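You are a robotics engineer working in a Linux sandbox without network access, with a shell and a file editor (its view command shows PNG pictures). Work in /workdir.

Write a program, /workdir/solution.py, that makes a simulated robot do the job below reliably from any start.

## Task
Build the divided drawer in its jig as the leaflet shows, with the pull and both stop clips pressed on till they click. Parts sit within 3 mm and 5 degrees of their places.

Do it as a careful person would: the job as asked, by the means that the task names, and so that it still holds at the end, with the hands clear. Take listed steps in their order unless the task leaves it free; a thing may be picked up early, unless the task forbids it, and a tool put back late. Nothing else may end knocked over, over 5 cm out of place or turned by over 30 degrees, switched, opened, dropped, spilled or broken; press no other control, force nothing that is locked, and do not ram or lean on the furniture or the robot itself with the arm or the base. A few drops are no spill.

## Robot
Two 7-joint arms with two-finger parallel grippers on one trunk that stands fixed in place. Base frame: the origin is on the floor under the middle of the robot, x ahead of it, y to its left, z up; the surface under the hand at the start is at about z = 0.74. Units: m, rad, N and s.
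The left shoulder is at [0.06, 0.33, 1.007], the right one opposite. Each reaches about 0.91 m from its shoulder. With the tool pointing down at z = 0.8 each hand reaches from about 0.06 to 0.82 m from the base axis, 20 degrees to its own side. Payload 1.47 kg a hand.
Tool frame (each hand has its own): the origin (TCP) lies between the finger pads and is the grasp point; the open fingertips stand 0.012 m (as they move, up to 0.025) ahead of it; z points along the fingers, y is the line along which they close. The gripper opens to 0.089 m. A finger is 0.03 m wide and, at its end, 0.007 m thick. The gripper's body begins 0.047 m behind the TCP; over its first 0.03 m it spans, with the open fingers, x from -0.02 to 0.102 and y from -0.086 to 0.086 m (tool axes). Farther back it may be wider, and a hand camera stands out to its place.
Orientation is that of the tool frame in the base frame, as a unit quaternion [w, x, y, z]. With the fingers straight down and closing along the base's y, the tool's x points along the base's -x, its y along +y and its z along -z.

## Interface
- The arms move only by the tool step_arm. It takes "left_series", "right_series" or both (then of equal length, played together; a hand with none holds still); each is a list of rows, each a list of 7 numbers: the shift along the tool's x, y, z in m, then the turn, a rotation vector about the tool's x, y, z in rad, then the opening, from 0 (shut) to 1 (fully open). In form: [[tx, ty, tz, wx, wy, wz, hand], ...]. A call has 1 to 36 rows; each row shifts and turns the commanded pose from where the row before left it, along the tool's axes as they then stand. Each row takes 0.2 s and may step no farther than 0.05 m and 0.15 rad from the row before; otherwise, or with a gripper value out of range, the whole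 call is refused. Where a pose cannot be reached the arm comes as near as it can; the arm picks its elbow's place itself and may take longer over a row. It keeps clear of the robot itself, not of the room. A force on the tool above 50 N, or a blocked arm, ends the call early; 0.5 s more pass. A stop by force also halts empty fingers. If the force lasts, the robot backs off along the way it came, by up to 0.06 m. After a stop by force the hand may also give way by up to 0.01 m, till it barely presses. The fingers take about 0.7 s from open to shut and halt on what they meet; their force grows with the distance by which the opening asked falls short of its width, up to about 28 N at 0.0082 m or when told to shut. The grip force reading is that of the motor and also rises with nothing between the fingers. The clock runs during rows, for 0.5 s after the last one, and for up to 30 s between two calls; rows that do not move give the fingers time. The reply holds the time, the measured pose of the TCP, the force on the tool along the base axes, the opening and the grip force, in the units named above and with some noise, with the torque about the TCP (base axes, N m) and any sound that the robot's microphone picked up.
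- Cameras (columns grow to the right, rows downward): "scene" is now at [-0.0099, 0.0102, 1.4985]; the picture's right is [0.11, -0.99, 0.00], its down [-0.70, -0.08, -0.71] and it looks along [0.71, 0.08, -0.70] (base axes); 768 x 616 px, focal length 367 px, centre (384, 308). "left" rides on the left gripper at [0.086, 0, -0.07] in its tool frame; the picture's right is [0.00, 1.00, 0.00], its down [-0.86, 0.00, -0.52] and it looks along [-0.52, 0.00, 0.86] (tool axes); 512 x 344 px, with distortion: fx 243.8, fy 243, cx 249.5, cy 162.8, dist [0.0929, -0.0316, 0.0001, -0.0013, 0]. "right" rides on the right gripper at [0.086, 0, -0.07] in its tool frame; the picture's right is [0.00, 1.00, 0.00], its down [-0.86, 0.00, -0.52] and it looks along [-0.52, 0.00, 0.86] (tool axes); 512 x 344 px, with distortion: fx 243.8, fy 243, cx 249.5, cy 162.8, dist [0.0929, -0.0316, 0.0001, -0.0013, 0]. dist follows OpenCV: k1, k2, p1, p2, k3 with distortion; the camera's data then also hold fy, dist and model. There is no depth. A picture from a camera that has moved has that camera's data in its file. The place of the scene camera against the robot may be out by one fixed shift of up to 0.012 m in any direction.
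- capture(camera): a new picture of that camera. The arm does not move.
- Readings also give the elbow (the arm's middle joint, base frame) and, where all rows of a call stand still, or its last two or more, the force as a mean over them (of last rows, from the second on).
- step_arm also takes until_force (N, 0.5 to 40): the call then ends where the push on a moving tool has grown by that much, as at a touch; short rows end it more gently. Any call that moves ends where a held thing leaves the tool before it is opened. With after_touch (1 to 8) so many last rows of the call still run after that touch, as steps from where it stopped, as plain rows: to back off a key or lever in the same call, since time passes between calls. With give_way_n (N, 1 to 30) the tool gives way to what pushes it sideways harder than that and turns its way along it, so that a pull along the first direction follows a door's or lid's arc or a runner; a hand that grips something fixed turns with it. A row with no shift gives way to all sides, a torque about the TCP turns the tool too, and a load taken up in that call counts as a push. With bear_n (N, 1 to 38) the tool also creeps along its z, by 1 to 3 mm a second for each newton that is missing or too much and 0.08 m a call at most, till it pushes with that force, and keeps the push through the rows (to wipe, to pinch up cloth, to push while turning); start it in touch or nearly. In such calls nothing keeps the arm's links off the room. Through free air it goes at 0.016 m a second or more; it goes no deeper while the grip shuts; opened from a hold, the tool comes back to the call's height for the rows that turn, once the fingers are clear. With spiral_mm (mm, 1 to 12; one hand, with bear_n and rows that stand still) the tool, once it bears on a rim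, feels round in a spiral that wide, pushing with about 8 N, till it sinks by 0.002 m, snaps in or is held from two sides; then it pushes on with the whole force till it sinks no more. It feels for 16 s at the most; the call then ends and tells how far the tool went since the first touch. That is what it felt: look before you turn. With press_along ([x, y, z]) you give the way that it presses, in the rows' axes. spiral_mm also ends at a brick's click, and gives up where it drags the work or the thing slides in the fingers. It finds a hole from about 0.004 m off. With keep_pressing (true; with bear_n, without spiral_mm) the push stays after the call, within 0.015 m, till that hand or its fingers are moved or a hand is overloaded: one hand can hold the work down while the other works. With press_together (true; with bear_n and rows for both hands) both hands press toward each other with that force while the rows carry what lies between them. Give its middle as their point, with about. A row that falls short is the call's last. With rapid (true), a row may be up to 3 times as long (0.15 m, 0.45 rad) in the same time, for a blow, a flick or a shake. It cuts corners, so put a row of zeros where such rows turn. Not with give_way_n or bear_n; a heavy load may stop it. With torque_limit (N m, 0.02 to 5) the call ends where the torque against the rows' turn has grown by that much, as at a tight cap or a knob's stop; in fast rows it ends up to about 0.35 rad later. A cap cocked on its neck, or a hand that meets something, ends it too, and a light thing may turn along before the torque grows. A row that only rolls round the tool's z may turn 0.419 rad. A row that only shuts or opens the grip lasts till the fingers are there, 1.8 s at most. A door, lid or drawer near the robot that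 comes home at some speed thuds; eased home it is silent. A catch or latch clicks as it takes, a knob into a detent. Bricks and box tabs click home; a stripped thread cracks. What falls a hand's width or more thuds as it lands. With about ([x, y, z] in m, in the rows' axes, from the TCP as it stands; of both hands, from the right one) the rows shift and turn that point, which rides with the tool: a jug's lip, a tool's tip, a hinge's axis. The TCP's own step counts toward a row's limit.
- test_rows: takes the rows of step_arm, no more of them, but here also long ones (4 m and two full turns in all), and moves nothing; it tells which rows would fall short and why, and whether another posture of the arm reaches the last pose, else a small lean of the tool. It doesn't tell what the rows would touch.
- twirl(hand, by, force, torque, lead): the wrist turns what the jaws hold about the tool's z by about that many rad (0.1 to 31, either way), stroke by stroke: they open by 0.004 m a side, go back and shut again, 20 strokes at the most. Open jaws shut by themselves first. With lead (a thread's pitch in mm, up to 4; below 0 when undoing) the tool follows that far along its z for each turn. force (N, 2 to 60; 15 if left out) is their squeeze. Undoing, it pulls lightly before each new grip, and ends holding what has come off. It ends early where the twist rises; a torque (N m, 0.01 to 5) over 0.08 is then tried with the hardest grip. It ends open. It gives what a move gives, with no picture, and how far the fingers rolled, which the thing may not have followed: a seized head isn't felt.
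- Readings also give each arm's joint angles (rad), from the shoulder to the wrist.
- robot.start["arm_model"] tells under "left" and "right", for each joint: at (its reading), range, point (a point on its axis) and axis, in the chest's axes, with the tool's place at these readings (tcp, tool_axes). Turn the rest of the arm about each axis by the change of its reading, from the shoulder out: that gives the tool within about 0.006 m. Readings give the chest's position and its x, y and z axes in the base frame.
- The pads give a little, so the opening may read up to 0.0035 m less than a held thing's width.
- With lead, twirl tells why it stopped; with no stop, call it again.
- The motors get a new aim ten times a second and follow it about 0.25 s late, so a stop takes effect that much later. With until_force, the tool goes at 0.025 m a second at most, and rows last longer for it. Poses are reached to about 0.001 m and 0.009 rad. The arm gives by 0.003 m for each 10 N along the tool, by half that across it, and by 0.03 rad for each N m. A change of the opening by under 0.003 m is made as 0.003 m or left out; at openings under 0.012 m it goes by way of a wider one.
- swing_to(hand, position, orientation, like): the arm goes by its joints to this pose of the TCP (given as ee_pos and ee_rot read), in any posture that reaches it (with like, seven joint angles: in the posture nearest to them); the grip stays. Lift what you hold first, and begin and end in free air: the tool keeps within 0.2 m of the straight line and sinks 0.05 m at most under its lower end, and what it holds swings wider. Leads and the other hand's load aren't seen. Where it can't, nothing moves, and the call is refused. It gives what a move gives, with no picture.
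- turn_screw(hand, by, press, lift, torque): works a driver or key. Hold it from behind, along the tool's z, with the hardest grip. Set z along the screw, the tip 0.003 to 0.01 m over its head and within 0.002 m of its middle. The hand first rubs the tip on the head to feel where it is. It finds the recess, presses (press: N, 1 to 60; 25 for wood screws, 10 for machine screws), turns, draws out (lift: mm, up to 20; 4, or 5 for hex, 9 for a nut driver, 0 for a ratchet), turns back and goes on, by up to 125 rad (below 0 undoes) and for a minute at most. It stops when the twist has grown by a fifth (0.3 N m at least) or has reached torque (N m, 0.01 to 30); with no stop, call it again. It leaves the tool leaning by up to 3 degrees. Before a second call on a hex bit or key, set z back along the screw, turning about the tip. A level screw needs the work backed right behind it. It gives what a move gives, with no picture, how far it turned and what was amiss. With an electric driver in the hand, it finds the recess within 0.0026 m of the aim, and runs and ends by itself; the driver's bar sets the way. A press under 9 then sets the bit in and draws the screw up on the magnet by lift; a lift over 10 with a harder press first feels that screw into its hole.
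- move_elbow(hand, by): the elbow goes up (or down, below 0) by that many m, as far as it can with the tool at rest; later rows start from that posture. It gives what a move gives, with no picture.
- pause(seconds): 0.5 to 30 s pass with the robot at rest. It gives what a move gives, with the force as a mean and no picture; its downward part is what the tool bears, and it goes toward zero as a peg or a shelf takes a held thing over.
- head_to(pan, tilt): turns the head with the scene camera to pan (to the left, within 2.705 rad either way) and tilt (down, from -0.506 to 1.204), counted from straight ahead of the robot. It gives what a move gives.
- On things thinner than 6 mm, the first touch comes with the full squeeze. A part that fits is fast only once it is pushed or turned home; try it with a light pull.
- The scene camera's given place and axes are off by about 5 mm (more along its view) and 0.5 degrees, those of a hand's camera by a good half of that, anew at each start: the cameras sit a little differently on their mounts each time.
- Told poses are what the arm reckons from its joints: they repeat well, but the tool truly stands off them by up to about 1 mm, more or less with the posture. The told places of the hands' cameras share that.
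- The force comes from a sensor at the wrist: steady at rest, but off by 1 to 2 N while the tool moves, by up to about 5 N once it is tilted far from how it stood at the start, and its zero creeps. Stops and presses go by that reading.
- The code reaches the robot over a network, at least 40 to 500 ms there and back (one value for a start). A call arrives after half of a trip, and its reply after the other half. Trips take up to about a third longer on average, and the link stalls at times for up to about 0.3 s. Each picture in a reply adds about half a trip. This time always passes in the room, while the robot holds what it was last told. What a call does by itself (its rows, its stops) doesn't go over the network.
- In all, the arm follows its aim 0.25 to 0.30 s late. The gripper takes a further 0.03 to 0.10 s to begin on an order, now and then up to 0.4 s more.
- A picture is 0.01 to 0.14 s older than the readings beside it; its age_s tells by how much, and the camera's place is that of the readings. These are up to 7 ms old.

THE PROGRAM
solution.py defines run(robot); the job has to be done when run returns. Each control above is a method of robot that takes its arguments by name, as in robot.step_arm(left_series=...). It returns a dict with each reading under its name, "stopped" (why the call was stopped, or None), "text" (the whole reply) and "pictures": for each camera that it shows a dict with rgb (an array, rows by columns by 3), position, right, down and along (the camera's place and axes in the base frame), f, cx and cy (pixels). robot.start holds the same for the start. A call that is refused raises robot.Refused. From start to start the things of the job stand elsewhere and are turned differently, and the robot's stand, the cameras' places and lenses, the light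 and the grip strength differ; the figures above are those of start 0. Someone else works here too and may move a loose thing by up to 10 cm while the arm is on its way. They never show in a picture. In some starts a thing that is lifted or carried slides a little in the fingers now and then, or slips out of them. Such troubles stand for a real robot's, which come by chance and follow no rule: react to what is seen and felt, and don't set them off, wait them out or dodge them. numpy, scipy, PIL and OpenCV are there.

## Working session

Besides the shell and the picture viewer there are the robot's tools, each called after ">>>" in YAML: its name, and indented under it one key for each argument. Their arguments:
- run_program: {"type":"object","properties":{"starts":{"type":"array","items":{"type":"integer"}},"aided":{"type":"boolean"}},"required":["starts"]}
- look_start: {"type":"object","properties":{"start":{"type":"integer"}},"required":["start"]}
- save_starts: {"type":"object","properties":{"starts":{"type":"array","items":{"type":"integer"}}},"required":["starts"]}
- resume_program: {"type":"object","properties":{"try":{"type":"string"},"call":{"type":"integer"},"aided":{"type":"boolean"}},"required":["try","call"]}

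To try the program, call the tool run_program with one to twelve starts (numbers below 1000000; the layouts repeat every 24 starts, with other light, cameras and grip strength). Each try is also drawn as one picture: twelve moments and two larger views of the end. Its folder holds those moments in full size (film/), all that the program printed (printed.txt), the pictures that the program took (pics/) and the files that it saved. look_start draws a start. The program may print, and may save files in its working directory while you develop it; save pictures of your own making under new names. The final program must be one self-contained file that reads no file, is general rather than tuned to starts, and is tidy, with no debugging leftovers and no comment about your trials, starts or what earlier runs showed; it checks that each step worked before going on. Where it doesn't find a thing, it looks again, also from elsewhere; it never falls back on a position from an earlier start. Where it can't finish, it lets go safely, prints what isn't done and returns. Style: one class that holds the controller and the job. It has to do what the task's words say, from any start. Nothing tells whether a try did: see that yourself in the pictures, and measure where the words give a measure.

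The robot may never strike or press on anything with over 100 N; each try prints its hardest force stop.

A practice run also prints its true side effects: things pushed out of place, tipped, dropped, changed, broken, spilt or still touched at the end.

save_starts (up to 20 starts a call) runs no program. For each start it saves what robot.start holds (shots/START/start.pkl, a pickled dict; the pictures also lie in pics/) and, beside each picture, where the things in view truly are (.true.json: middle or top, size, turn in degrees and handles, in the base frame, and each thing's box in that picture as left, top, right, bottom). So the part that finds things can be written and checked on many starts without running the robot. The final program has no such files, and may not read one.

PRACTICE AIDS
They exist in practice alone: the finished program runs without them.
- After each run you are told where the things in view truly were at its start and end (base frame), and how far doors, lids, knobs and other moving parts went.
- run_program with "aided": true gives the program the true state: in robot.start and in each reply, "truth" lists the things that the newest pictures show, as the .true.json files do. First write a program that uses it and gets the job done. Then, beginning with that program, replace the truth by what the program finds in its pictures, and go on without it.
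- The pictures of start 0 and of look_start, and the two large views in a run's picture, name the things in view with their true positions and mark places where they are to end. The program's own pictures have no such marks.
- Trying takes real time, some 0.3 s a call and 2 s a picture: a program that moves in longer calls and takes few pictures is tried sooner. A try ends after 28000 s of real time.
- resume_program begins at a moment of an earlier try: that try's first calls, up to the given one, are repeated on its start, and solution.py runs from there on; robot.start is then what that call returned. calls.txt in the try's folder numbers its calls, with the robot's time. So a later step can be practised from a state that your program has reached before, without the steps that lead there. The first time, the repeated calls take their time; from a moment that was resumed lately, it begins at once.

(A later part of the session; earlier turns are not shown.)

```bash
cd /workdir; cat src/e_plan.py
```

```text
    # ------------------------------------------------------------------ planning

    def overhead(self, hand, tool, points):
        """A pose above the tool's, drawn in till it can be reached, that clears a whole drawer."""
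        lowest = carry(tool, points)[:, 2].min()
        pose = shift(z=max(0.0, BENCH + 0.105 - lowest)) @ tool
        inward = (self.arms[hand].shoulder - pose[:3, 3]) * [1, 1, 0]
        while self.slack(hand, pose) < 0 and norm(pose[:3, 3] - tool[:3, 3]) < 0.3:
            pose = shift(*inward / norm(inward) * 0.005) @ pose
        return pose

    def site(self, part, pose, things, rise=0.035, cost=0.0, slant=0, rest=None):
        """A pose at which a part is to be taken up or, if it has a `rest` to come to, let go."""
        itself = [] if rest is not None else [Record(name=part.name, kind=part.kind, pose=pose)]
        return Record(part=part, pose=pose, rest=rest, others=things, things=things + itself, rise=rise, cost=cost,
                      slant=slant, known={})

    def access(self, hand, grasp, site):
        """Joint angles at a site, if the hand can come down to it and go up again, loaded or not."""
        key = hand, id(grasp)
        if key not in site.known:
            site.known[key] = self.try_access(hand, grasp, site), grasp
        return site.known[key][0]

    @staticmethod
    def backed_off(tool, distance):
        """A tool pose moved up as steeply as the faces between its fingers allow."""
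        return shift(*unit([0, 0, 1] - tool[2, 1] * tool[:3, 1]) * distance) @ tool

    def try_access(self, hand, grasp, site):
        tool = site.pose @ (grasp.approach if site.rest is None else grasp.pose)
        above = self.backed_off(tool, site.rise)
        if min(self.slack(hand, tool), self.slack(hand, above)) < 0 or any(
                (hand, site.rest is None) == (tried.hand, tried.taking) and np.abs(tool - tried.tool)[:3].dot([1, 1, 1, 15]).max() < 0.4
                for tried in site.part.tried):
            return None
        opened, shut = self.hand_skin(grasp.opening), self.hand_skin(grasp.width)
        if (self.gaps(carry(tool, opened), site.things, 0.002).min() < 0.0018
                or self.gaps(carry(tool, shut), site.others, 0.002).min() < 0.0012):
            return None
        joints = self.solve(hand, tool)
        if joints is None or not self.is_clear(hand, joints, tool, opened, site.things, 0.0018):
            return None
        loaded = np.vstack([opened, carry(inv(grasp.pose), self.shapes[site.part.kind].skin)])
        lifted = shift(z=site.rise) @ tool
        top = self.overhead(hand, lifted, loaded)
        raised = self.solve(hand, top, joints)
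        if raised is None or np.abs(raised - joints).max() > 0.9:
            return None
        way = [(shift(*(top - lifted)[:3, 3] * share) @ lifted, loaded, 0.005) for share in (0.3, 0.6, 1)]
        clear = all(self.is_clear(hand, raised, pose, points, site.others, margin)
                    for pose, points, margin in way + [(above, opened, 0.0018)])
        return joints if clear else None

    def grasp_pose(self, facing, lean, offset, top, depth, width):
        """A tool pose with the camera toward `facing` and the pads `depth` below `top`, their middle at `offset`."""
        angle, tip = np.radians(abs(lean)), self.fingertip(width)
        corner = tip * np.sin(angle) - 0.0156 * np.cos(angle)
        middle = corner + (min(0.0312 * np.cos(angle), depth / np.tan(angle + 1e-9)) - depth * np.tan(angle)) / 2
        height = top - depth + tip * np.cos(angle) + 0.0156 * np.sin(angle)
        return turn("z", facing) @ shift(offset - np.sign(lean) * middle, 0, height) @ turn("y", -lean) @ turn("x", 180)

    def grasps(self, part, roll=0):
        """Ways to take a part from above as it stands, or as it lies rolled, the easiest first.

        The `final` ones suit the drawer. A rolled panel is pinched by its corners and may turn in the fingers.
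        """
        outline = carry(turn("x", roll), self.shapes[part.kind].skin)
        top, leans, skews = outline[:, 2].max(), (0, 10, 20, 30, 40, 45), (0, -15, 15, -25, 25)
        # Each kind: facing, spare opening, depths (mm), leans, offsets (mm), skews, and whether it suits the drawer.
        if part.kind in PANELS and roll:
            depths = np.minimum(np.ptp(outline[:, 2]) / MM - np.array([2.2, 4]), 36)
            kinds = [(0, 12, depths, leans, (0, 20, 40, 60, 88), (0,), False)]
        elif part.kind in PANELS:
            kinds = [(0, 16, (31, 21), leans, (0, 20, 40, 60, 88), (0,), True),
                     (0, 7, (18, 12), leans, (0, 40, 80), (0, -15, 15, -30, 30, -45, 45, -60, 60), False)]
        elif roll:
            kinds = [(90, 12, (24, 19, 14), leans, (0,), (0, -20, 20), False),
                     (0, 8, (24.5, 13), leans, (0, 4, 8, 12), (0,), False)]
        elif part.kind == "clip":
            kinds = [(90, 12, (12.2,), leans, (0,), (0,), True), (0, 12, (11,), leans, (0, 8), (0,), False)]
        else:
            depths = (30,) if part.kind == "bin" else (11.8,)
            kinds = [(facing, 14, depths, leans + (55,), (0, 12, 24), skews, False) for facing in (0, 90)]
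            kinds.append((90, 14, (26, 19), leans[:-1], (0,), (0,), True) if part.kind == "bin"
                         else (0, 14, depths, leans, (0,), (0,), True))
        found, (axis, gape) = [], ("x", 0.3) if part.kind in PANELS else ("z", 0.5)
        for facing, spare, depths, leans, offsets, skews, final in kinds:
            for depth in depths:
                between = outline[outline[:, 2] > top - depth * MM - (0.002 if roll else 0)]
                low, high = between.min(0), between.max(0)
                length, width = (high - low)[[1, 0] if facing else [0, 1]]
                if part.kind == "bin" and final:
                    width = PARTITION
                base = turn("x", -roll) @ shift(*(low + high)[:2] / 2)
                pivot = base @ shift(z=top - depth * MM / 2)
                for flip, lean, offset, skew in itertools.product((0, 180), leans, offsets, skews):
                    if offset * MM <= max(length / 2 - 0.012, 0.012):
                        held = base @ self.grasp_pose(facing + flip, lean, -offset * MM, top, depth * MM, width)
                        cost = lean / 40 + offset / 40 + (depths[0] - depth) / 12 + abs(skew) / 10 - spare / 10
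                        found.append(Record(pose=held, approach=pivot @ turn(axis, skew) @ inv(pivot) @ held, width=width,
                                            opening=min(width + (spare + abs(skew) * gape) * MM, FULL_OPENING),
                                            least=0.008 if roll else width, cost=cost, final=final))
        return sorted(found, key=lambda grasp: grasp.cost)

    def free_grasps(self, part, poses):
        """Grasps across a part from any side that keep the hand off the bench at all of these poses, the best first."""
        shape, found = self.shapes[part.kind], []
        spacing = 0.002 if part.kind in PRESS_POINTS else 0.004
        skin = self.box_skin(shape.cells, spacing)
        frames = [shift(*shape.middle) @ spin for spin in (turn("z", 90), np.eye(4), turn("x", 90))]
        for frame in frames[:2] if part.kind == "clip" else frames:
            local = carry(inv(frame), skin)
            width = np.ptp(local[:, 1])
            if width > 0.078 or max(abs((pose @ frame)[2, 1]) for pose in poses) > 0.8:
                continue
            faces = [local[side * local[:, 1] > width / 2 - MM] for side in (-1, 1)]
            for angle, flip in itertools.product(range(0, 360, 5 if len(poses) > 1 else 15), (0, 180)):
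                spin = turn("y", angle) @ turn("z", flip)
                if max((pose @ frame @ spin)[2, 2] for pose in poses) < -0.35:
                    found += self.grasps_along(frame @ spin, [face @ spin[:3, :3] for face in faces], width, spacing, poses)
        return sorted(found, key=lambda grasp: grasp.cost)

    def grasps_along(self, frame, faces, width, spacing, poses):
        """Grasps with the tool turned as the frame, in which two opposite faces are given as points."""
        points, opening = np.vstack(faces), min(width + 0.014, FULL_OPENING)
        extent = min(np.abs(points[:, 0]).max() + 0.008, 0.09)
        hand = np.vstack([self.hand_skin(opening)[::7], self.box_skin(self.finger_boxes(width), 1)])
        heights = [(carry(pose @ frame, hand)[:, 2].min() - BENCH, (pose @ frame)[2, :3]) for pose in poses]
        found = []
        for offset in np.linspace(-extent, extent, 13):
            strips = [face[np.abs(face[:, 0] - offset) < 0.0156] for face in faces]
            for depth in np.arange(0.006, 0.03, 0.002) if min(map(len, strips)) else ():
                tip = np.vstack(strips)[:, 2].min() + depth
                place = np.array([offset, 0, tip - self.fingertip(width)])
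                if min(lowest + up @ place for lowest, up in heights) < 0.002:
                    continue
                pads = [strip[strip[:, 2] < tip] for strip in strips]
                area = min(len(np.unique(np.round(pad[:, ::2] / spacing), axis=0)) for pad in pads) * spacing ** 2
                if area > 6e-5:
                    pose = frame @ shift(*place)
                    lean = max(tilt(there @ pose @ turn("x", 180)) for there in poses)
                    cost = 1e-4 / area + abs(np.vstack(pads)[:, 0].mean()) / 0.04 + lean / 40
                    found.append(Record(pose=pose, approach=pose, width=width, least=width, opening=opening, cost=cost))
        return found

    def seats(self, part, things):
        """Sites at which the part may be let go in the drawer; a far wall may be set in aslant."""
        place, rise = self.jig.pose @ part.place, part.drop + 0.008
        seats = [self.site(part, place @ turn("z", flip), things, rise, rest=place @ turn("z", flip))
                 for flip in ((0, 180) if part.kind in SYMMETRIC else (0,))]
        if part.kind == "back":
            seats += [self.site(part, place @ shift(y=0.0072) @ turn("x", -slant) @ shift(y=-0.008), things, rise,
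                                1 + slant / 4, slant, place) for slant in range(4, 19, 2)]
        return seats

    def best_move(self, start, grasps, goals):
        """The cheapest choice of hand, grasp and goal that works at both ends."""
        best = None
        for grasp, goal in sorted(itertools.product(grasps, goals), key=lambda pair: pair[0].cost + pair[1].cost):
            if best and grasp.cost + goal.cost >= best.cost:
                break
            for hand in HANDS:
                if (start.known.get((hand, id(grasp)), [True])[0] is None or self.access(hand, grasp, goal) is None
                        or self.access(hand, grasp, start) is None):
                    continue
                ends = np.array([self.access(hand, grasp, site) for site in (start, goal)])
                cost = (grasp.cost + goal.cost + 0.15 * np.ptp(ends, axis=0).sum() + 0.5 * np.abs(ends[:, 2]).sum()
                        + 0.6 * np.maximum(1.1 - ends[:, 3], 0).sum() + 2 * np.maximum(ends[:, 3] - 2.7, 0).sum())
                if best is None or cost < best.cost:
                    best = Record(hand=hand, grasp=grasp, start=start, goal=goal, cost=cost, act=self.put_down)
        return best

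    def resting(self, kind, place, yaw, roll=0, pitch=0):
        """The pose of a part that touches the bench with its middle over a place."""
        shape = self.shapes[kind]
        pose = turn("z", yaw) @ turn("y", pitch) @ turn("x", roll) @ shift(*-shape.middle)
        return shift(place[0], place[1], BENCH - carry(pose, shape.skin)[:, 2].min()) @ pose

    def free_places(self, part, things, nearby=False):
        """Places on the bare bench with room for the part.

        Those come first that are roomy, far from the rim, and near its seat or, if `nearby`, near where it lies.
        """
        room = min(norm(self.shapes[part.kind].size[:2]) / 2, 0.038)
        places = np.c_[self.bare[:, :2], np.full(len(self.bare), BENCH + 0.004)]
        gaps = self.gaps(places, [thing for thing in things if thing.kind != "bench"], 0.13)
        free = (np.minimum(gaps, self.bare[:, 2]) > room + 0.005) & (self.distance(places) < 0.72)
        ways = 2.5 * (places - self.middle(part)) if nearby else places - (self.jig.pose @ part.place)[:3, 3]
        costs = (norm(ways, axis=1) + 3 * np.maximum(self.distance(places) - 0.6, 0)
                 - 3 * np.minimum(gaps, room + 0.06) - 5 * np.minimum(self.bare[:, 2], 0.11))
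        chosen = []
        for k in np.argsort(costs):
            if free[k]:
                chosen.append(places[k])
                free &= norm(places - places[k], axis=1) > 0.05
        return chosen

    def berths(self, part, place, things, releases):
        """Sites at a place for each way of turning the part. It is let go at each (roll, pitch); the first is its rest."""
        solids, sites = [thing for thing in things if thing.kind != "bench"], []
        for yaw in range(0, 360, 30):
            rest = self.resting(part.kind, place, yaw, *releases[0])
            ends = carry(rest, self.shapes[part.kind].skin[[0, -1]])
            if self.clearance(part.kind, rest, solids) > 0.008 and all(map(self.is_on_bench, ends)):
                sites += [self.site(part, self.resting(part.kind, place, yaw, *release), things, rest=rest,
                                    cost=norm(np.subtract(release, releases[0])) / 15) for release in releases]
        return sites

    def usable(self, grasps, site, count):
        """The first few grasps that some hand can make at a site, no two nearly the same."""
        chosen = []
        for grasp in grasps:
            if (len(chosen) < count and all(np.abs(grasp.approach - other.approach)[:3].dot([1, 1, 1, 10]).max() > 0.05
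                                            for other in chosen)
                    and any(self.access(hand, grasp, site) is not None for hand in HANDS)):
                chosen.append(grasp)
        return chosen

    def stays_low(self, move):
        """Whether a move can be made without lifting the part much."""
        part, hand, grasp = move.start.part, move.hand, move.grasp
        tools = self.low_way(part, hand, grasp, move.start.pose @ grasp.pose, self.access(hand, grasp, move.start), move.goal, 1)
        return tools and max(self.middle(part, tool @ inv(grasp.pose))[2] for tool in tools) < BENCH + 0.065

    def set_down(self, start, grasps, places, releases, later, onward, check=bool):
        """A move to one of the places that passes a check, and from which `onward` finds a way among `later` things."""
        grasps = self.usable(grasps, start, 10)
        takes = [(hand, grasp) for hand in HANDS for grasp in grasps if self.access(hand, grasp, start) is not None]
        for place in (place for place in places if takes and self.distance(place, {hand for hand, _ in takes}) < 0.78):
            goals, thens = [], {}
            for goal in self.berths(start.part, place, start.others, releases):
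                if all(self.access(hand, grasp, goal) is None for hand, grasp in takes):
                    continue
                if id(goal.rest) not in thens:
                    thens[id(goal.rest)] = onward(self.site(start.part, goal.rest, later))
                if thens[id(goal.rest)]:
                    goal.cost += thens[id(goal.rest)].cost
                    goals.append(goal)
            for _ in range(3):
                move = self.best_move(start, grasps, goals)
                if move and check(move):
                    return move
                goals = [goal for goal in goals if move and goal.rest is not move.goal.rest]
        return None

    def righting(self, part, pose):
        """Grasps by which one hand can stand a fallen part up, and the tilts at which it may let go."""
        roll = np.sign(pose[2, 1]) * (part.kind == "clip")
        releases = [(0, 0)] + [(roll * degrees, 0) for degrees in (20, 25) if roll]
        grasps = [grasp for release in releases
                  for grasp in self.free_grasps(part, [pose, self.resting(part.kind, pose[:2, 3], 0, *release)])]
        return sorted(grasps, key=lambda grasp: grasp.cost), releases

    def origin(self, part, pose, things):
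        """The site at which a part lies, with the lift that frees it from what is around it."""
        rise = next((rise for rise in (0.035, 0.05, 0.07) if self.clearance(part.kind, shift(z=rise) @ pose, things) > 0.006), 0.09)
        return self.site(part, pose, things, rise)

    def next_move(self, part, things, later=None):
        """The part's next move: into the drawer, or else to where it can go on from, now or among `later` things."""
        things, then = ([thing for thing in group if thing.name != part.name] for group in (things, later or things))
        start, seats, grasps = self.origin(part, part.pose, things), self.seats(part, then), self.grasps(part)
        finals = [grasp for grasp in grasps if grasp.final]
        move = tilt(part.pose) < 4 and not later and self.best_move(start, finals, seats)
        if move:
            move.act = self.seat
            return move

        def to_drawer(site):
            return self.best_move(site, finals, seats)

        def to_hand(site):
            return next(iter(self.usable(grasps, site, 1)), None)

        def on_the_spot(site, spots, onward=to_hand):
            turning, releases = self.righting(part, site.pose)
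            return self.set_down(site, turning, spots, releases, then, onward, self.stays_low)

        def leads_on(move):
            return on_the_spot(self.site(part, move.goal.rest, then), [self.middle(part, move.goal.rest)])

        places = self.free_places(part, things + then)
        nearby = self.free_places(part, things + then, nearby=True) if part.kind in PRESS_POINTS else []
        move = tilt(part.pose) < 50 and self.set_down(start, grasps, places, [(0, 0)], then, to_drawer)
        if not move and nearby and tilt(part.pose) > 4:
            move = (on_the_spot(start, nearby[:3], to_drawer) or on_the_spot(start, nearby[:3])
                    or self.tumbling_move(start, nearby[:12], then, leads_on))
        turning, releases = self.righting(part, part.pose)
        return (move or self.set_down(start, turning, places, releases, then, to_drawer)
                or part.kind in PANELS and self.passing_move(start, finals, places, to_drawer)
                or self.tumbling_move(start, places, then))

    def any_grasps(self, part):
        """All ways to get hold of a part as it lies."""
        roll, pitch = attitude(part.pose)
        level = abs(pitch) < 30 and (part.kind in PANELS + ("clip",) or abs(roll) < 15)
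        return ((self.grasps(part, roll * (abs(roll) > 15)) if level else []) + self.free_grasps(part, [part.pose])
                + ([] if part.kind in PANELS else self.pinches(part)))

    def pinches(self, part):
        """Grasps from above on a small part or one of its walls, however it lies. It may turn as the fingers shut."""
        skin, found = carry(part.pose, self.box_skin(self.shapes[part.kind].cells, 0.003)), []
        flattest = part.pose[:2, np.argmin(np.abs(part.pose[2, :3]))]
        facings = np.r_[heading(self.jig.pose) + np.arange(0, 360, 22.5),
                        np.degrees(np.arctan2(*flattest[::-1])) + np.arange(0, 360, 90)]
        for facing, depth in itertools.product(facings, (0.016, 0.012, 0.008)):
            points = skin @ turn("z", facing)[:3, :3]
            top = points[:, 2].max()
            between = points[points[:, 2] > top - depth]
            between = between[np.argsort(between[:, 1])]
            walls = np.split(between, np.flatnonzero(np.diff(between[:, 1]) > 0.011) + 1)
            for piece in [between] + walls * (len(walls) > 1):
                low, high = piece.min(0), piece.max(0)
                base, width = inv(part.pose) @ turn("z", facing) @ shift(*(low + high)[:2] / 2), (high - low)[1]
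                for lean, offset, spare in itertools.product((0, 15, 30, 45, -15), (0, 7, -7), (12, 5)) if width < 0.075 else ():
                    pose = base @ self.grasp_pose(0, lean, offset * MM, top, depth, width)
                    found.append(Record(pose=pose, approach=pose, width=width, opening=width + spare * MM,
                                        least=0.007 if piece is between else 0.003,
                                        cost=4 + abs(lean) / 40 + abs(offset) / 10 - depth / 0.01 - spare / 10))
        return sorted(found, key=lambda grasp: grasp.cost)

    def passing_grasps(self, part, pose):
        """Grasps on a fallen panel that leave room for the other hand."""
        return [grasp for grasp in self.free_grasps(part, [pose]) if abs(grasp.pose[0, 3]) > 0.025]

    def tumbling_move(self, start, places, later, check=bool):
        """A move that leaves a fallen part lying in the open: so that it can be stood up, or else just as it lies."""
        part = start.part
        poses = {rest: self.resting(part.kind, (0, 0), 0, *rest) for rest in RESTS[part.kind][1:]}
        rests = sorted(poses, key=lambda rest: -poses[rest][2, :3] @ part.pose[2, :3])
        options = [(rest, self.passing_grasps(part, poses[rest]) if part.kind in PANELS else self.righting(part, poses[rest])[0])
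                   for rest in rests]
        if not options[0][1]:
            options.append((rests[0], self.free_grasps(part, [poses[rests[0]]])))
        for rest, onward in options:
            grasps, releases = ((self.any_grasps(part), [rest, attitude(part.pose)]) if rest == rests[0]
                                else (self.free_grasps(part, [part.pose, poses[rest]]), [rest]))
            move = onward and self.set_down(start, grasps, places, releases, later,
                                            lambda site: next(iter(self.usable(onward[:12], site, 1)), None), check)
            if move:
                return move
        return None

    def pushers(self, part, angle):
        """Poses of the shut fingers just behind a part that is to be pushed along a heading, given as grasps."""
        way, found = turn("z", angle)[:3, 0], []
        foot = carry(part.pose, self.shapes[part.kind].skin)[:, 2].min()
        for facing, lean, height, aside in itertools.product(range(0, 360, 90), (0, 20, 35, 45), (4, 11), (0, 4, -4, 8, -8)):
            tool = (shift(*self.middle(part)[:2] + np.array([-way[1], way[0]]) * aside * MM)
                    @ self.grasp_pose(angle + facing, lean, 0, foot + height * MM, MM, 0))
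            while self.gaps(carry(tool, self.hand_skin(0)), [part], 0.01).min() < 0.004:
                tool = shift(*-way * 0.003) @ tool
            pose = inv(part.pose) @ tool
            found.append(Record(pose=pose, approach=pose, width=0, opening=0, cost=lean / 40 + (height + abs(aside)) / 10))
        return found

    def shoving_move(self, part):
        """A push with the fingertips that slides a part to where a hand can get hold of it."""
        start = self.origin(part, part.pose, self.things(but=part))
        solids, grasps = [thing for thing in start.others if thing.kind != "bench"], self.any_grasps(part)
        grasps, skin = grasps[::len(grasps) // 400 + 1], carry(part.pose, self.box_skin(self.shapes[part.kind].cells, 0.005))

        def overlap(way):
            return np.sum(self.gaps(skin + way + [0, 0, 0.002], solids, MM) == 0)

        angles = np.r_[heading(part.pose) + np.arange(0, 360, 90), heading(self.jig.pose) + np.arange(0, 360, 45)]
        for distance, angle in itertools.product((0.04, 0.07, 0.11, 0.16), angles):
            way = turn("z", angle)[:3, 0] * distance
            poses = [shift(*way * share) @ part.pose for share in np.linspace(0.2, 1, 5)]
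            if (self.rim_distance(self.middle(part, poses[-1])) > 0.04
                    and all(overlap(way * share) <= overlap(0) + 3 for share in np.linspace(0, 1, int(distance / 0.007)))
                    and self.usable(grasps, self.origin(part, poses[-1], start.others), 1)):
                sites = [self.origin(part, pose, start.others) for pose in poses]
                pushers = [pusher for pusher in self.pushers(part, angle) if all(
                    self.usable([pusher], site, 1) for site in sites[:-1])]
                move = self.best_move(start, pushers, sites[-1:])
                if move:
                    move.act, move.way = None, way
                    return move
        return None

    def passing_move(self, start, finals, places, onward):
        """A move in which one hand picks up a fallen panel, and the other takes it over and stands it on the bench."""
        part, grasps = start.part, self.usable(self.passing_grasps(start.part, start.pose), start, 40)
        seconds = [grasp for grasp in finals if grasp.pose[2, 2] < -0.9]
        for hand in sorted(HANDS, key=lambda hand: self.distance(self.middle(part), [hand])):
            taker = other_hand(hand)
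            firsts = [grasp for grasp in grasps if self.access(hand, grasp, start) is not None]
            berths = (goal for place in places if firsts and self.distance(place, [taker]) < 0.7
                      for goal in self.berths(part, place, start.others, [(0, 0)]))
            goals = list(itertools.islice((goal for goal in berths if onward(self.site(part, goal.rest, start.others))), 24))
            trees = {id(first): cKDTree(carry(first.pose, self.hand_skin(first.opening))) for first in firsts}
            for first, second in sorted(itertools.product(firsts, seconds), key=lambda pair: pair[0].cost + pair[1].cost):
                points = carry(second.pose, self.hand_skin(second.opening + 0.01))
                if trees[id(first)].query(points, distance_upper_bound=0.03)[0].min() < 0.03:
                    continue
                goal = next((goal for goal in goals if self.access(taker, second, goal) is not None), None)
                meeting = goal and self.meeting(start, {hand: first, taker: second})
                if meeting is not None:
                    return Record(hand=hand, grasp=first, start=start, meeting=meeting, second=second, goal=goal,
                                  act=self.pass_over)
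        return None

    def meeting(self, start, grasps):
        """A pose in the air at which each hand can hold a part by its grasp and draw back, or None."""
        middle = (self.arms["left"].shoulder + self.arms["right"].shoulder) / 2
        ahead = max(self.jig.pose[0, 3] - 0.06, middle[0] + 0.42)
        spins = [turn("z", yaw) @ turn("x", roll) for yaw in (0, 180, 30, 210, -30, 150) for roll in range(0, 360, 15)]

        def awkwardness(spin):
            left, right = ((spin @ grasps[hand].pose)[:3, 2] for hand in HANDS)
            return max(left @ [0, 0.7, 0.7], right @ [0, -0.7, 0.7])

        for back, height, spin in itertools.product((0, 0.05), (0.15, 0.21), sorted(spins, key=awkwardness)[:4]):
            pose = shift(ahead - back, middle[1], BENCH + height) @ spin @ shift(*-self.shapes[start.part.kind].middle)
            tools = [(hand, pose @ grasps[hand].pose @ shift(z=-back)) for hand in HANDS for back in (0, 0.08)]
            postures = [self.solve(hand, tool) for hand, tool in tools]
            if all(joints is not None and self.is_clear(hand, joints, tool, self.hand_skin(FULL_OPENING), start.others, 0.03)
                   for (hand, tool), joints in zip(tools, postures)):
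                return pose
        return None

    def things_before(self, part):
        """The bench as it will be when a part's turn comes."""
        earlier = list(itertools.takewhile(lambda other: other is not part, self.parts))
        built = [Record(name=other.name, kind=other.kind, pose=self.jig.pose @ other.place) for other in earlier]
        return built + [thing for thing in self.things() if all(thing is not other for other in earlier)]
```

```bash
cd /workdir; cat src/m_job.py src/n_job.py
```

```text
    # ------------------------------------------------------------------ handling parts

    def approach(self, part, move):
        """Brings the hand to just above a part, looking twice. Returns False if it does not lie as the move was planned."""
        hand, grasp, site = move.hand, move.grasp, move.start
        joints = self.access(hand, grasp, site)
        top = self.overhead(hand, self.backed_off(part.pose @ grasp.approach, site.rise), self.hand_skin(grasp.opening))
        roomy = self.is_clear(hand, joints, top, self.hand_skin(FULL_OPENING), self.things(), 0.008)
        self.travel(hand, top, joints, FULL_OPENING if roomy else grasp.opening)
        views = [self.see(hand)]
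        self.look_at(part, views)
        change = inv(site.pose @ grasp.approach) @ part.pose @ grasp.approach
        change = max(norm(change[:3, 3]) / 0.002, norm(rotation_vector(change)) / 0.05)
        if change > 8 or change > 1 and self.access(hand, grasp, self.origin(part, part.pose, site.others)) is None:
            return False
        self.glide(hand, opening=grasp.opening)
        self.glide(hand, self.backed_off(part.pose @ grasp.approach, site.rise), rest=1)
        if grasp.opening:
            self.look_at(part, views + [self.see(hand)])
        return True

    def take(self, part, move):
        """Lifts a part that has just been grasped free."""
        hand = move.hand
        part.stood, part.clicked, low = part.pose, False, self.aim[hand]
        if move.act == self.seat:
            self.note_held(part)
        alone = self.clearance(part.kind, shift(z=0.012) @ part.pose, move.start.others) > 0.01
        height = self.headroom(part) if alone and part.kind in PRESS_POINTS else move.start.rise
        if self.lift(hand, height, pace=0.008, until_force=15):
            self.glide(hand, low, pace=0.004)
            self.let_go(part, part.stood)
            self.forget(part)
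            raise Setback(f"the {part.name} is stuck")

    def shove(self, part, move):
        """Slides a part along with the fingertips."""
        hand, behind = move.hand, part.pose @ move.grasp.pose
        if not self.glide(hand, behind, pace=0.004, until_force=4):
            self.glide(hand, shift(*move.way) @ behind, pace=0.004, until_force=6)
        way = (self.aim[hand] - behind)[:2, 3]
        part.pose = shift(*way) @ part.pose
        self.glide(hand, shift(*-unit(move.way) * 0.002) @ self.aim[hand])
        self.glide(hand, self.backed_off(self.aim[hand], move.start.rise), pace=0.008)
        self.forget(part)
        if norm(way) < 0.02:
            raise Setback(f"the {part.name} does not budge")

    def close_on(self, part, hand, grasp, pose, start):
        """Feels its way in from a start to a grasp on a part at a pose, and shuts the fingers."""
        self.settle(hand, start)
        start, way = self.aim[hand], (pose @ grasp.approach - start)[:3, 3]
        blocked = self.glide(hand, shift(*way) @ start, pace=0.004, until_force=6)
        if not blocked:
            self.glide(hand, rest=1)
            miss = inv(self.tool(hand)) @ pose @ grasp.approach
            self.glide(hand, opening=0, rest=2)
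        if blocked or not self.holds(hand, grasp):
            self.glide(hand, opening=grasp.opening, rest=1)
            self.glide(hand, start)
            if part.hand is None:
                self.forget(part)
            raise Setback(f"the grasp on the {part.name} failed")
        part.grip = shift(miss[0, 3], 0, miss[2, 3]) @ twist(rotation_vector(miss) * [0, 1, 0]) @ inv(grasp.pose)
        part.hand, part.grasp = hand, grasp

    def pass_over(self, part, move):
        """The other hand takes over a panel in the air, and stands it on the bench."""
        giver, taker, grasp = move.hand, other_hand(move.hand), move.second
        self.rise(giver)
        self.swing(giver, move.meeting @ inv(part.grip))
        self.glide(taker, opening=0.07)
        self.swing(taker, move.meeting @ grasp.pose @ shift(z=-0.08))
        self.glide(taker, rest=1)
        views = [self.see(hand) for hand in HANDS]
        guess = self.locate(part, [self.tool(giver) @ part.grip], views, spread(6, 1, 6, 1, 8, 1), (), self.tool(giver), (8, 4, 2))[0]
        part.grip = inv(self.tool(giver)) @ guess.pose
        self.glide(taker, opening=grasp.opening + 0.008)
        self.close_on(part, taker, grasp, guess.pose, guess.pose @ grasp.pose @ shift(z=-0.045))
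        self.glide(giver, opening=move.grasp.opening, rest=2)
        self.glide(giver, self.aim[giver] @ shift(z=-0.08))
        self.put_down(part, move)

    def bring(self, part, site):
        """Carries the held part to above a site: low, so that it has not far to fall, or else high over all things."""
        hand = part.hand
        self.park(other_hand(hand))
        poses = self.low_way(part, hand, part.grasp, self.aim[hand], self.joints(hand), site, 12)
        if poses is None:
            above = shift(z=site.rise + 0.015) @ site.pose @ inv(part.grip)
            self.travel(hand, self.overhead(hand, above, self.load(hand)), self.access(hand, part.grasp, site))
        elif self.follow(hand, poses, 0.02, rest=1):
            raise Setback(f"the {hand} arm was stopped on its way")

    def let_go(self, part, rest):
        hand = part.hand
        self.glide(hand, opening=part.grasp.opening, rest=2)
        part.hand, part.pose = None, rest
        self.glide(hand, self.backed_off(self.aim[hand], 0.035), pace=0.01, rest=1)

    def put_down(self, part, move):
        """Sets the held part on the bench, feeling for it. Unless it simply stands there, it has to be looked at anew."""
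        site = move.goal
        self.bring(part, site)
        height = min(self.headroom(part), 0.025)
        self.settle(part.hand, shift(z=height) @ site.pose @ inv(part.grip))
        part.tried.append(Record(hand=part.hand, tool=site.pose @ part.grasp.pose, taking=False))
        if not self.lift(part.hand, -height - 0.011, pace=0.0015, until_force=3):
            self.bare[norm(self.bare[:, :2] - self.middle(part, site.pose)[:2], axis=1) < 0.04, 2] = 0
            raise Setback(f"the {part.name} found nothing to stand on")
        self.let_go(part, site.pose if site.rest is None else site.rest)
        if max(tilt(site.pose), tilt(part.pose)) > 1:
            self.forget(part)

    def put_aside(self, part):
        """Sets a held part down at a free place: upright if it can, else as it was taken up."""
        things, hand = self.things(), part.hand
        self.rise(hand)
        sites = (site for rest in RESTS[part.kind] for place in self.free_places(part, things)
                 if (self.resting(part.kind, place, 0, *rest) @ part.grasp.pose)[2, 2] < -0.35
                 for site in self.berths(part, place, things, [rest]) if self.access(hand, part.grasp, site) is not None)
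        self.put_down(part, Record(goal=next(sites, None) or self.site(part, part.stood, things)))
        if part.pose is not None:
            self.forget(part)

    def hops(self, seat):
        """Small shifts of a seat at which to feel for the way in, the nearest first."""
        steps = sorted(itertools.product(range(-4, 5), repeat=2), key=lambda step: np.hypot(1.1 * step[0], step[1]))
        return [shift(*turn("z", heading(seat))[:3, :2] @ step * MM) @ seat for step in steps]

    def insert(self, part, seat):
        """Feels the held part into its seat and pushes it home. Returns how far it still seems to stand proud."""
        hand, grip = part.hand, part.grip
        self.glide(hand, shift(z=part.drop + (0.03 if part.kind in PANELS else 0.02)) @ seat @ inv(part.grip), rest=1)
        for count, hop in enumerate(self.hops(seat)[:45 if part.misfits else 25]):
            if count % 4 == 0 and part.edges:
                self.look_at_held(part)
            if norm(rotation_vector(grip @ inv(part.grip))) > 0.15:
                break
            tool = hop @ inv(part.grip)
            self.settle(hand, shift(z=part.drop + (0.008 if part.kind == "long divider" else 0.004)) @ tool)
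            above = self.aim[hand]
            proud = self.push_home(part, hand, tool)
            if proud < (0.012 if part.drop > 0.03 else 0.0025):
                return proud
            self.glide(hand, above, pace=0.008)
        part.misfits += 1
        self.shake()
        raise Setback(f"the {part.name} did not go in")

    def push_home(self, part, hand, tool):
        def proud():
            return (self.tool(hand) - tool)[2, 3]
        if not self.lift(hand, part.drop - proud() - 0.009, pace=0.001, until_force=3) or proud() < part.drop - 0.003:
            self.lift(hand, -proud() - 0.006, pace=0.001 if part.kind in PRESS_POINTS else 0.003, until_force=8)
        return proud()

    def press_on(self, part, hand, force):
        """Presses on a part with shut fingertips, up to a force or a click. Returns whether it is home."""
        top = np.array(PRESS_POINTS.get(part.kind, (0, 0, self.shapes[part.kind].size[2] / MM))) * MM
        for extra in range(0, 30, 5):
            tool = self.aim[hand] @ turn("y", extra)
            tip = [-0.0156 * np.clip(tool[2, 0] / 0.08, -1, 1), 0, self.fingertip(0)]
            tool[:3, 3] = carry(part.pose, top[None])[0] - tool[:3, :3] @ tip
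            if min(self.slack(hand, tool), self.slack(hand, shift(z=0.014) @ tool)) > -0.002:
                break
        clicks = self.clicks
        self.glide(hand, shift(z=0.014) @ tool, opening=0, rest=2)
        self.settle(hand, shift(z=0.014) @ tool)
        above, unloaded = self.aim[hand], self.force(hand)
        self.lift(hand, -0.014, pace=0.002, until_force=4)
        for _ in range(12):
            if self.clicks > clicks or (self.force(hand) - unloaded)[2] > force or self.lift(hand, -0.003, pace=0.001):
                break
        home = self.clicks > clicks if part.kind in PRESS_POINTS else (self.tool(hand) - tool)[2, 3] < 0.002
        self.glide(hand, above, pace=0.004)
        return home

    def set_upright(self, part, seat):
        """Nudges a wall that was set in aslant upright, with the back of the near finger as the fingers open."""
        hand, start = part.hand, self.aim[part.hand]
        self.glide(hand, opening=part.grasp.width + 0.004, rest=1)
        outward = -seat.rest[:3, 1]
        axis = np.cross(outward, [0, 0, 1])
        way = 0.037 * np.radians(seat.slant) + 0.012
        for extra in range(0, 16):
            end = twist(axis * np.radians(extra)) @ start
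            end[:3, 3] = start[:3, 3] + outward * (way - 0.025 * np.radians(extra)) + [0, 0, 0.003]
            if min(self.slack(hand, end), self.slack(hand, shift(z=0.035) @ end)) > -0.003:
                break
        part.grasp.opening = part.grasp.width + 0.024
        self.glide(hand, opening=part.grasp.opening, rest=1)
        self.glide(hand, end, pace=0.002, until_force=4)

    def seat(self, part, move):
        """Puts the held part into the drawer, presses it home and sees that it sits there."""
        hand, seat, clicks = part.hand, move.goal, self.clicks
        self.bring(part, seat)
        home = self.insert(part, seat.pose) < 0.0025
        if seat.slant:
            self.set_upright(part, seat)
        self.let_go(part, seat.rest)
        if part.kind in PRESS_POINTS:
            home = part.clicked = self.clicks > clicks or self.press_on(part, hand, 39)
        elif not home:
            home = self.press_on(part, hand, 8)
        self.rise(hand)
        self.glide(hand, opening=0.06, rest=2)
        part.done = home and self.is_seated(part, [self.register(self.see(hand))])
        if not part.done:
            self.forget(part)
            raise Setback(f"the {part.name} does not sit right")

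    def make_move(self, part, move):
        """Carries out a move. A way of taking the part that fails is not tried again soon."""
        try:
            if not self.approach(part, move):
                return
            if not move.act:
                self.shove(part, move)
                return
            self.close_on(part, move.hand, move.grasp, part.pose, self.backed_off(part.pose @ move.grasp.approach, move.start.rise))
        except Setback:
            part.tried.append(Record(hand=move.hand, tool=move.start.pose @ move.grasp.approach, taking=True))
            raise
        self.take(part, move)
        move.act(part, move)

    # ------------------------------------------------------------------ the job

    def survey(self):
        """Finds the jig, the leaflet, the bench's rim and all parts, and how the three cameras truly sit."""
        self.bench.pose = shift(z=BENCH + 0.06)
        for pan, down in ((-0.1, 0.85), (0.15, 0.95), (-0.4, 0.75), (0.4, 0.75)):
            self.now = self.robot.head_to(pan=pan, tilt=down)
            self.overview = self.glance()
            pose = self.spot_felt(self.overview)
            if pose is not None:
                break
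        else:
            raise Setback("the jig is nowhere to be seen")
        self.jig, *inside = (self.add_fixture(kind, pose) for kind in ("jig", "bottom", "felt"))
        leaflet = self.add_fixture("leaflet", self.spot_leaflet([self.overview]))
        self.map_bench(self.overview)
        felts, racks = [], {}
        for hand, side in zip(HANDS, (1, -1)):
            views = self.inspect(self.middle(inside[1]), 0.25, 2, [hand])
            for opening in (0.05, 0.02):
                self.glide(hand, opening=opening, rest=2)
                views.append(self.see(hand))
            self.calibrate(hand, views)
            felts += views[:-2]
            racks[side] = self.inspect(carry(pose, np.array([[0, 0.3 * side, 0.06]]))[0], 0.24, 3, [hand])
        pose = self.measure_felt(felts)
        for thing in [self.jig] + inside:
            thing.pose = pose
        self.bench.pose = shift(z=BENCH)
        self.spot_panels(racks)
        self.correct_head(self.overview)
        self.map_bench(self.overview)
        leaflet.pose = self.spot_leaflet([self.overview], leaflet.pose)
        for part in self.parts:
            if part.pose is None:
                part.seen = pose
                self.find(part, self.overview, [] if part.kind == "pull" else felts + racks[1] + racks[-1])
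        for first, second in itertools.combinations(self.parts, 2):
            if (first.kind, first.colour) == (second.kind, second.colour) and (
                    (first.pose - second.pose)[:3, 3] @ (pose @ (first.place - second.place))[:3, 3] < 0):
                first.pose, second.pose = second.pose, first.pose
        self.noted(self.overview)

    def move_ahead(self):
        """A loose part that the growing drawer would put out of reach, and a move that shifts it beforehand."""
        for part in self.parts:
            if part.kind not in PANELS and not part.done and part.planned is not part.pose:
                part.planned, later = part.pose, self.things_before(part)
                move = not self.next_move(part, later) and (self.next_move(part, self.things(), later) or self.shoving_move(part))
                if move:
                    return part, move
        return None

    def choose(self):
        """The part to move next, and its move. What hinders the next one in turn, where it lies or belongs, goes aside."""
        part = next(part for part in self.parts if not part.done)
        ahead = part.kind in PANELS and self.move_ahead()
        if ahead:
            return ahead
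        move = self.next_move(part, self.things())
        if not move or sum(tried.taking for tried in part.tried) > 1:
            for other in self.parts:
                if not (other.done or other is part) and any(self.clearance(part.kind, pose, [other]) < 0.025
                                                             for pose in (part.pose, self.jig.pose @ part.place)):
                    aside = self.next_move(other, self.things(), self.things_before(other))
                    if aside:
                        return other, aside
        return part, move or self.shoving_move(part)

    def advance(self):
        """Makes the next move, after a look over the bench."""
        for part in self.parts:
            if part.hand:
                self.put_aside(part)
        self.review()
        if any(part.shaken and part.done for part in self.parts):
            self.check_drawer()
        part = next(part for part in self.parts if not part.done)
        if part.shaken:
            self.remeasure(part)
        if (part.clicked or part.kind not in PRESS_POINTS) and self.misplacement(part, part.pose) < (
                0.7 if part.kind == "bin" else 1.2):
            part.pose, part.done = self.jig.pose @ part.place, True
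            return
        part, move = self.choose()
        if not move:
            part.tried = []
            self.forget(part)
            raise Setback(f"no hand gets at the {part.name}")
        self.make_move(part, move)

    def check_drawer(self):
        """Looks at the drawer from all sides. What does not sit right is to be done again."""
        middle = self.jig.pose[:3, 3] + [0, 0, 0.06]
        views = [self.register(view) for hand in HANDS for view in self.inspect(middle, 0.22, 2, [hand])]
        for part in (part for part in self.parts if part.done):
            part.shaken = False
            if views and not self.is_seated(part, views):
                self.question(part, self.glance())

    def build(self):
        """Does the whole job. It gives up where the same trouble keeps coming back."""
        self.survey()
        troubles = {}
        for _ in range(90):
            try:
                self.advance()
                if all(part.done for part in self.parts):
                    self.check_drawer()
            except (Setback, self.robot.Refused) as setback:
                troubles[str(setback)] = troubles.get(str(setback), 0) + 1
                if troubles[str(setback)] > 4:
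                    raise Setback(setback) from setback
            if all(part.done for part in self.parts):
                return
        raise Setback("it took too many moves")

    def stand_clear(self):
        """Sets down what the hands still hold, and draws them back."""
        for hand in HANDS:
            with suppress(Setback, self.robot.Refused):
                if self.held(hand):
                    self.put_aside(self.held(hand))
            with suppress(Setback, self.robot.Refused):
                if self.held(hand):
                    self.lift(hand, -0.3, pace=0.004, until_force=3)
                    self.let_go(self.held(hand), None)
                self.park(hand)


def run(robot):
    builder = DrawerBuilder(robot)
    try:
        builder.build()
    except (Setback, robot.Refused) as trouble:
        missing = ", ".join(part.name for part in builder.parts if not part.done)
        print(f"Not finished, because {trouble}. Not fitted: {missing}.")
    else:
        print("The drawer is built.")
    builder.stand_clear()
```

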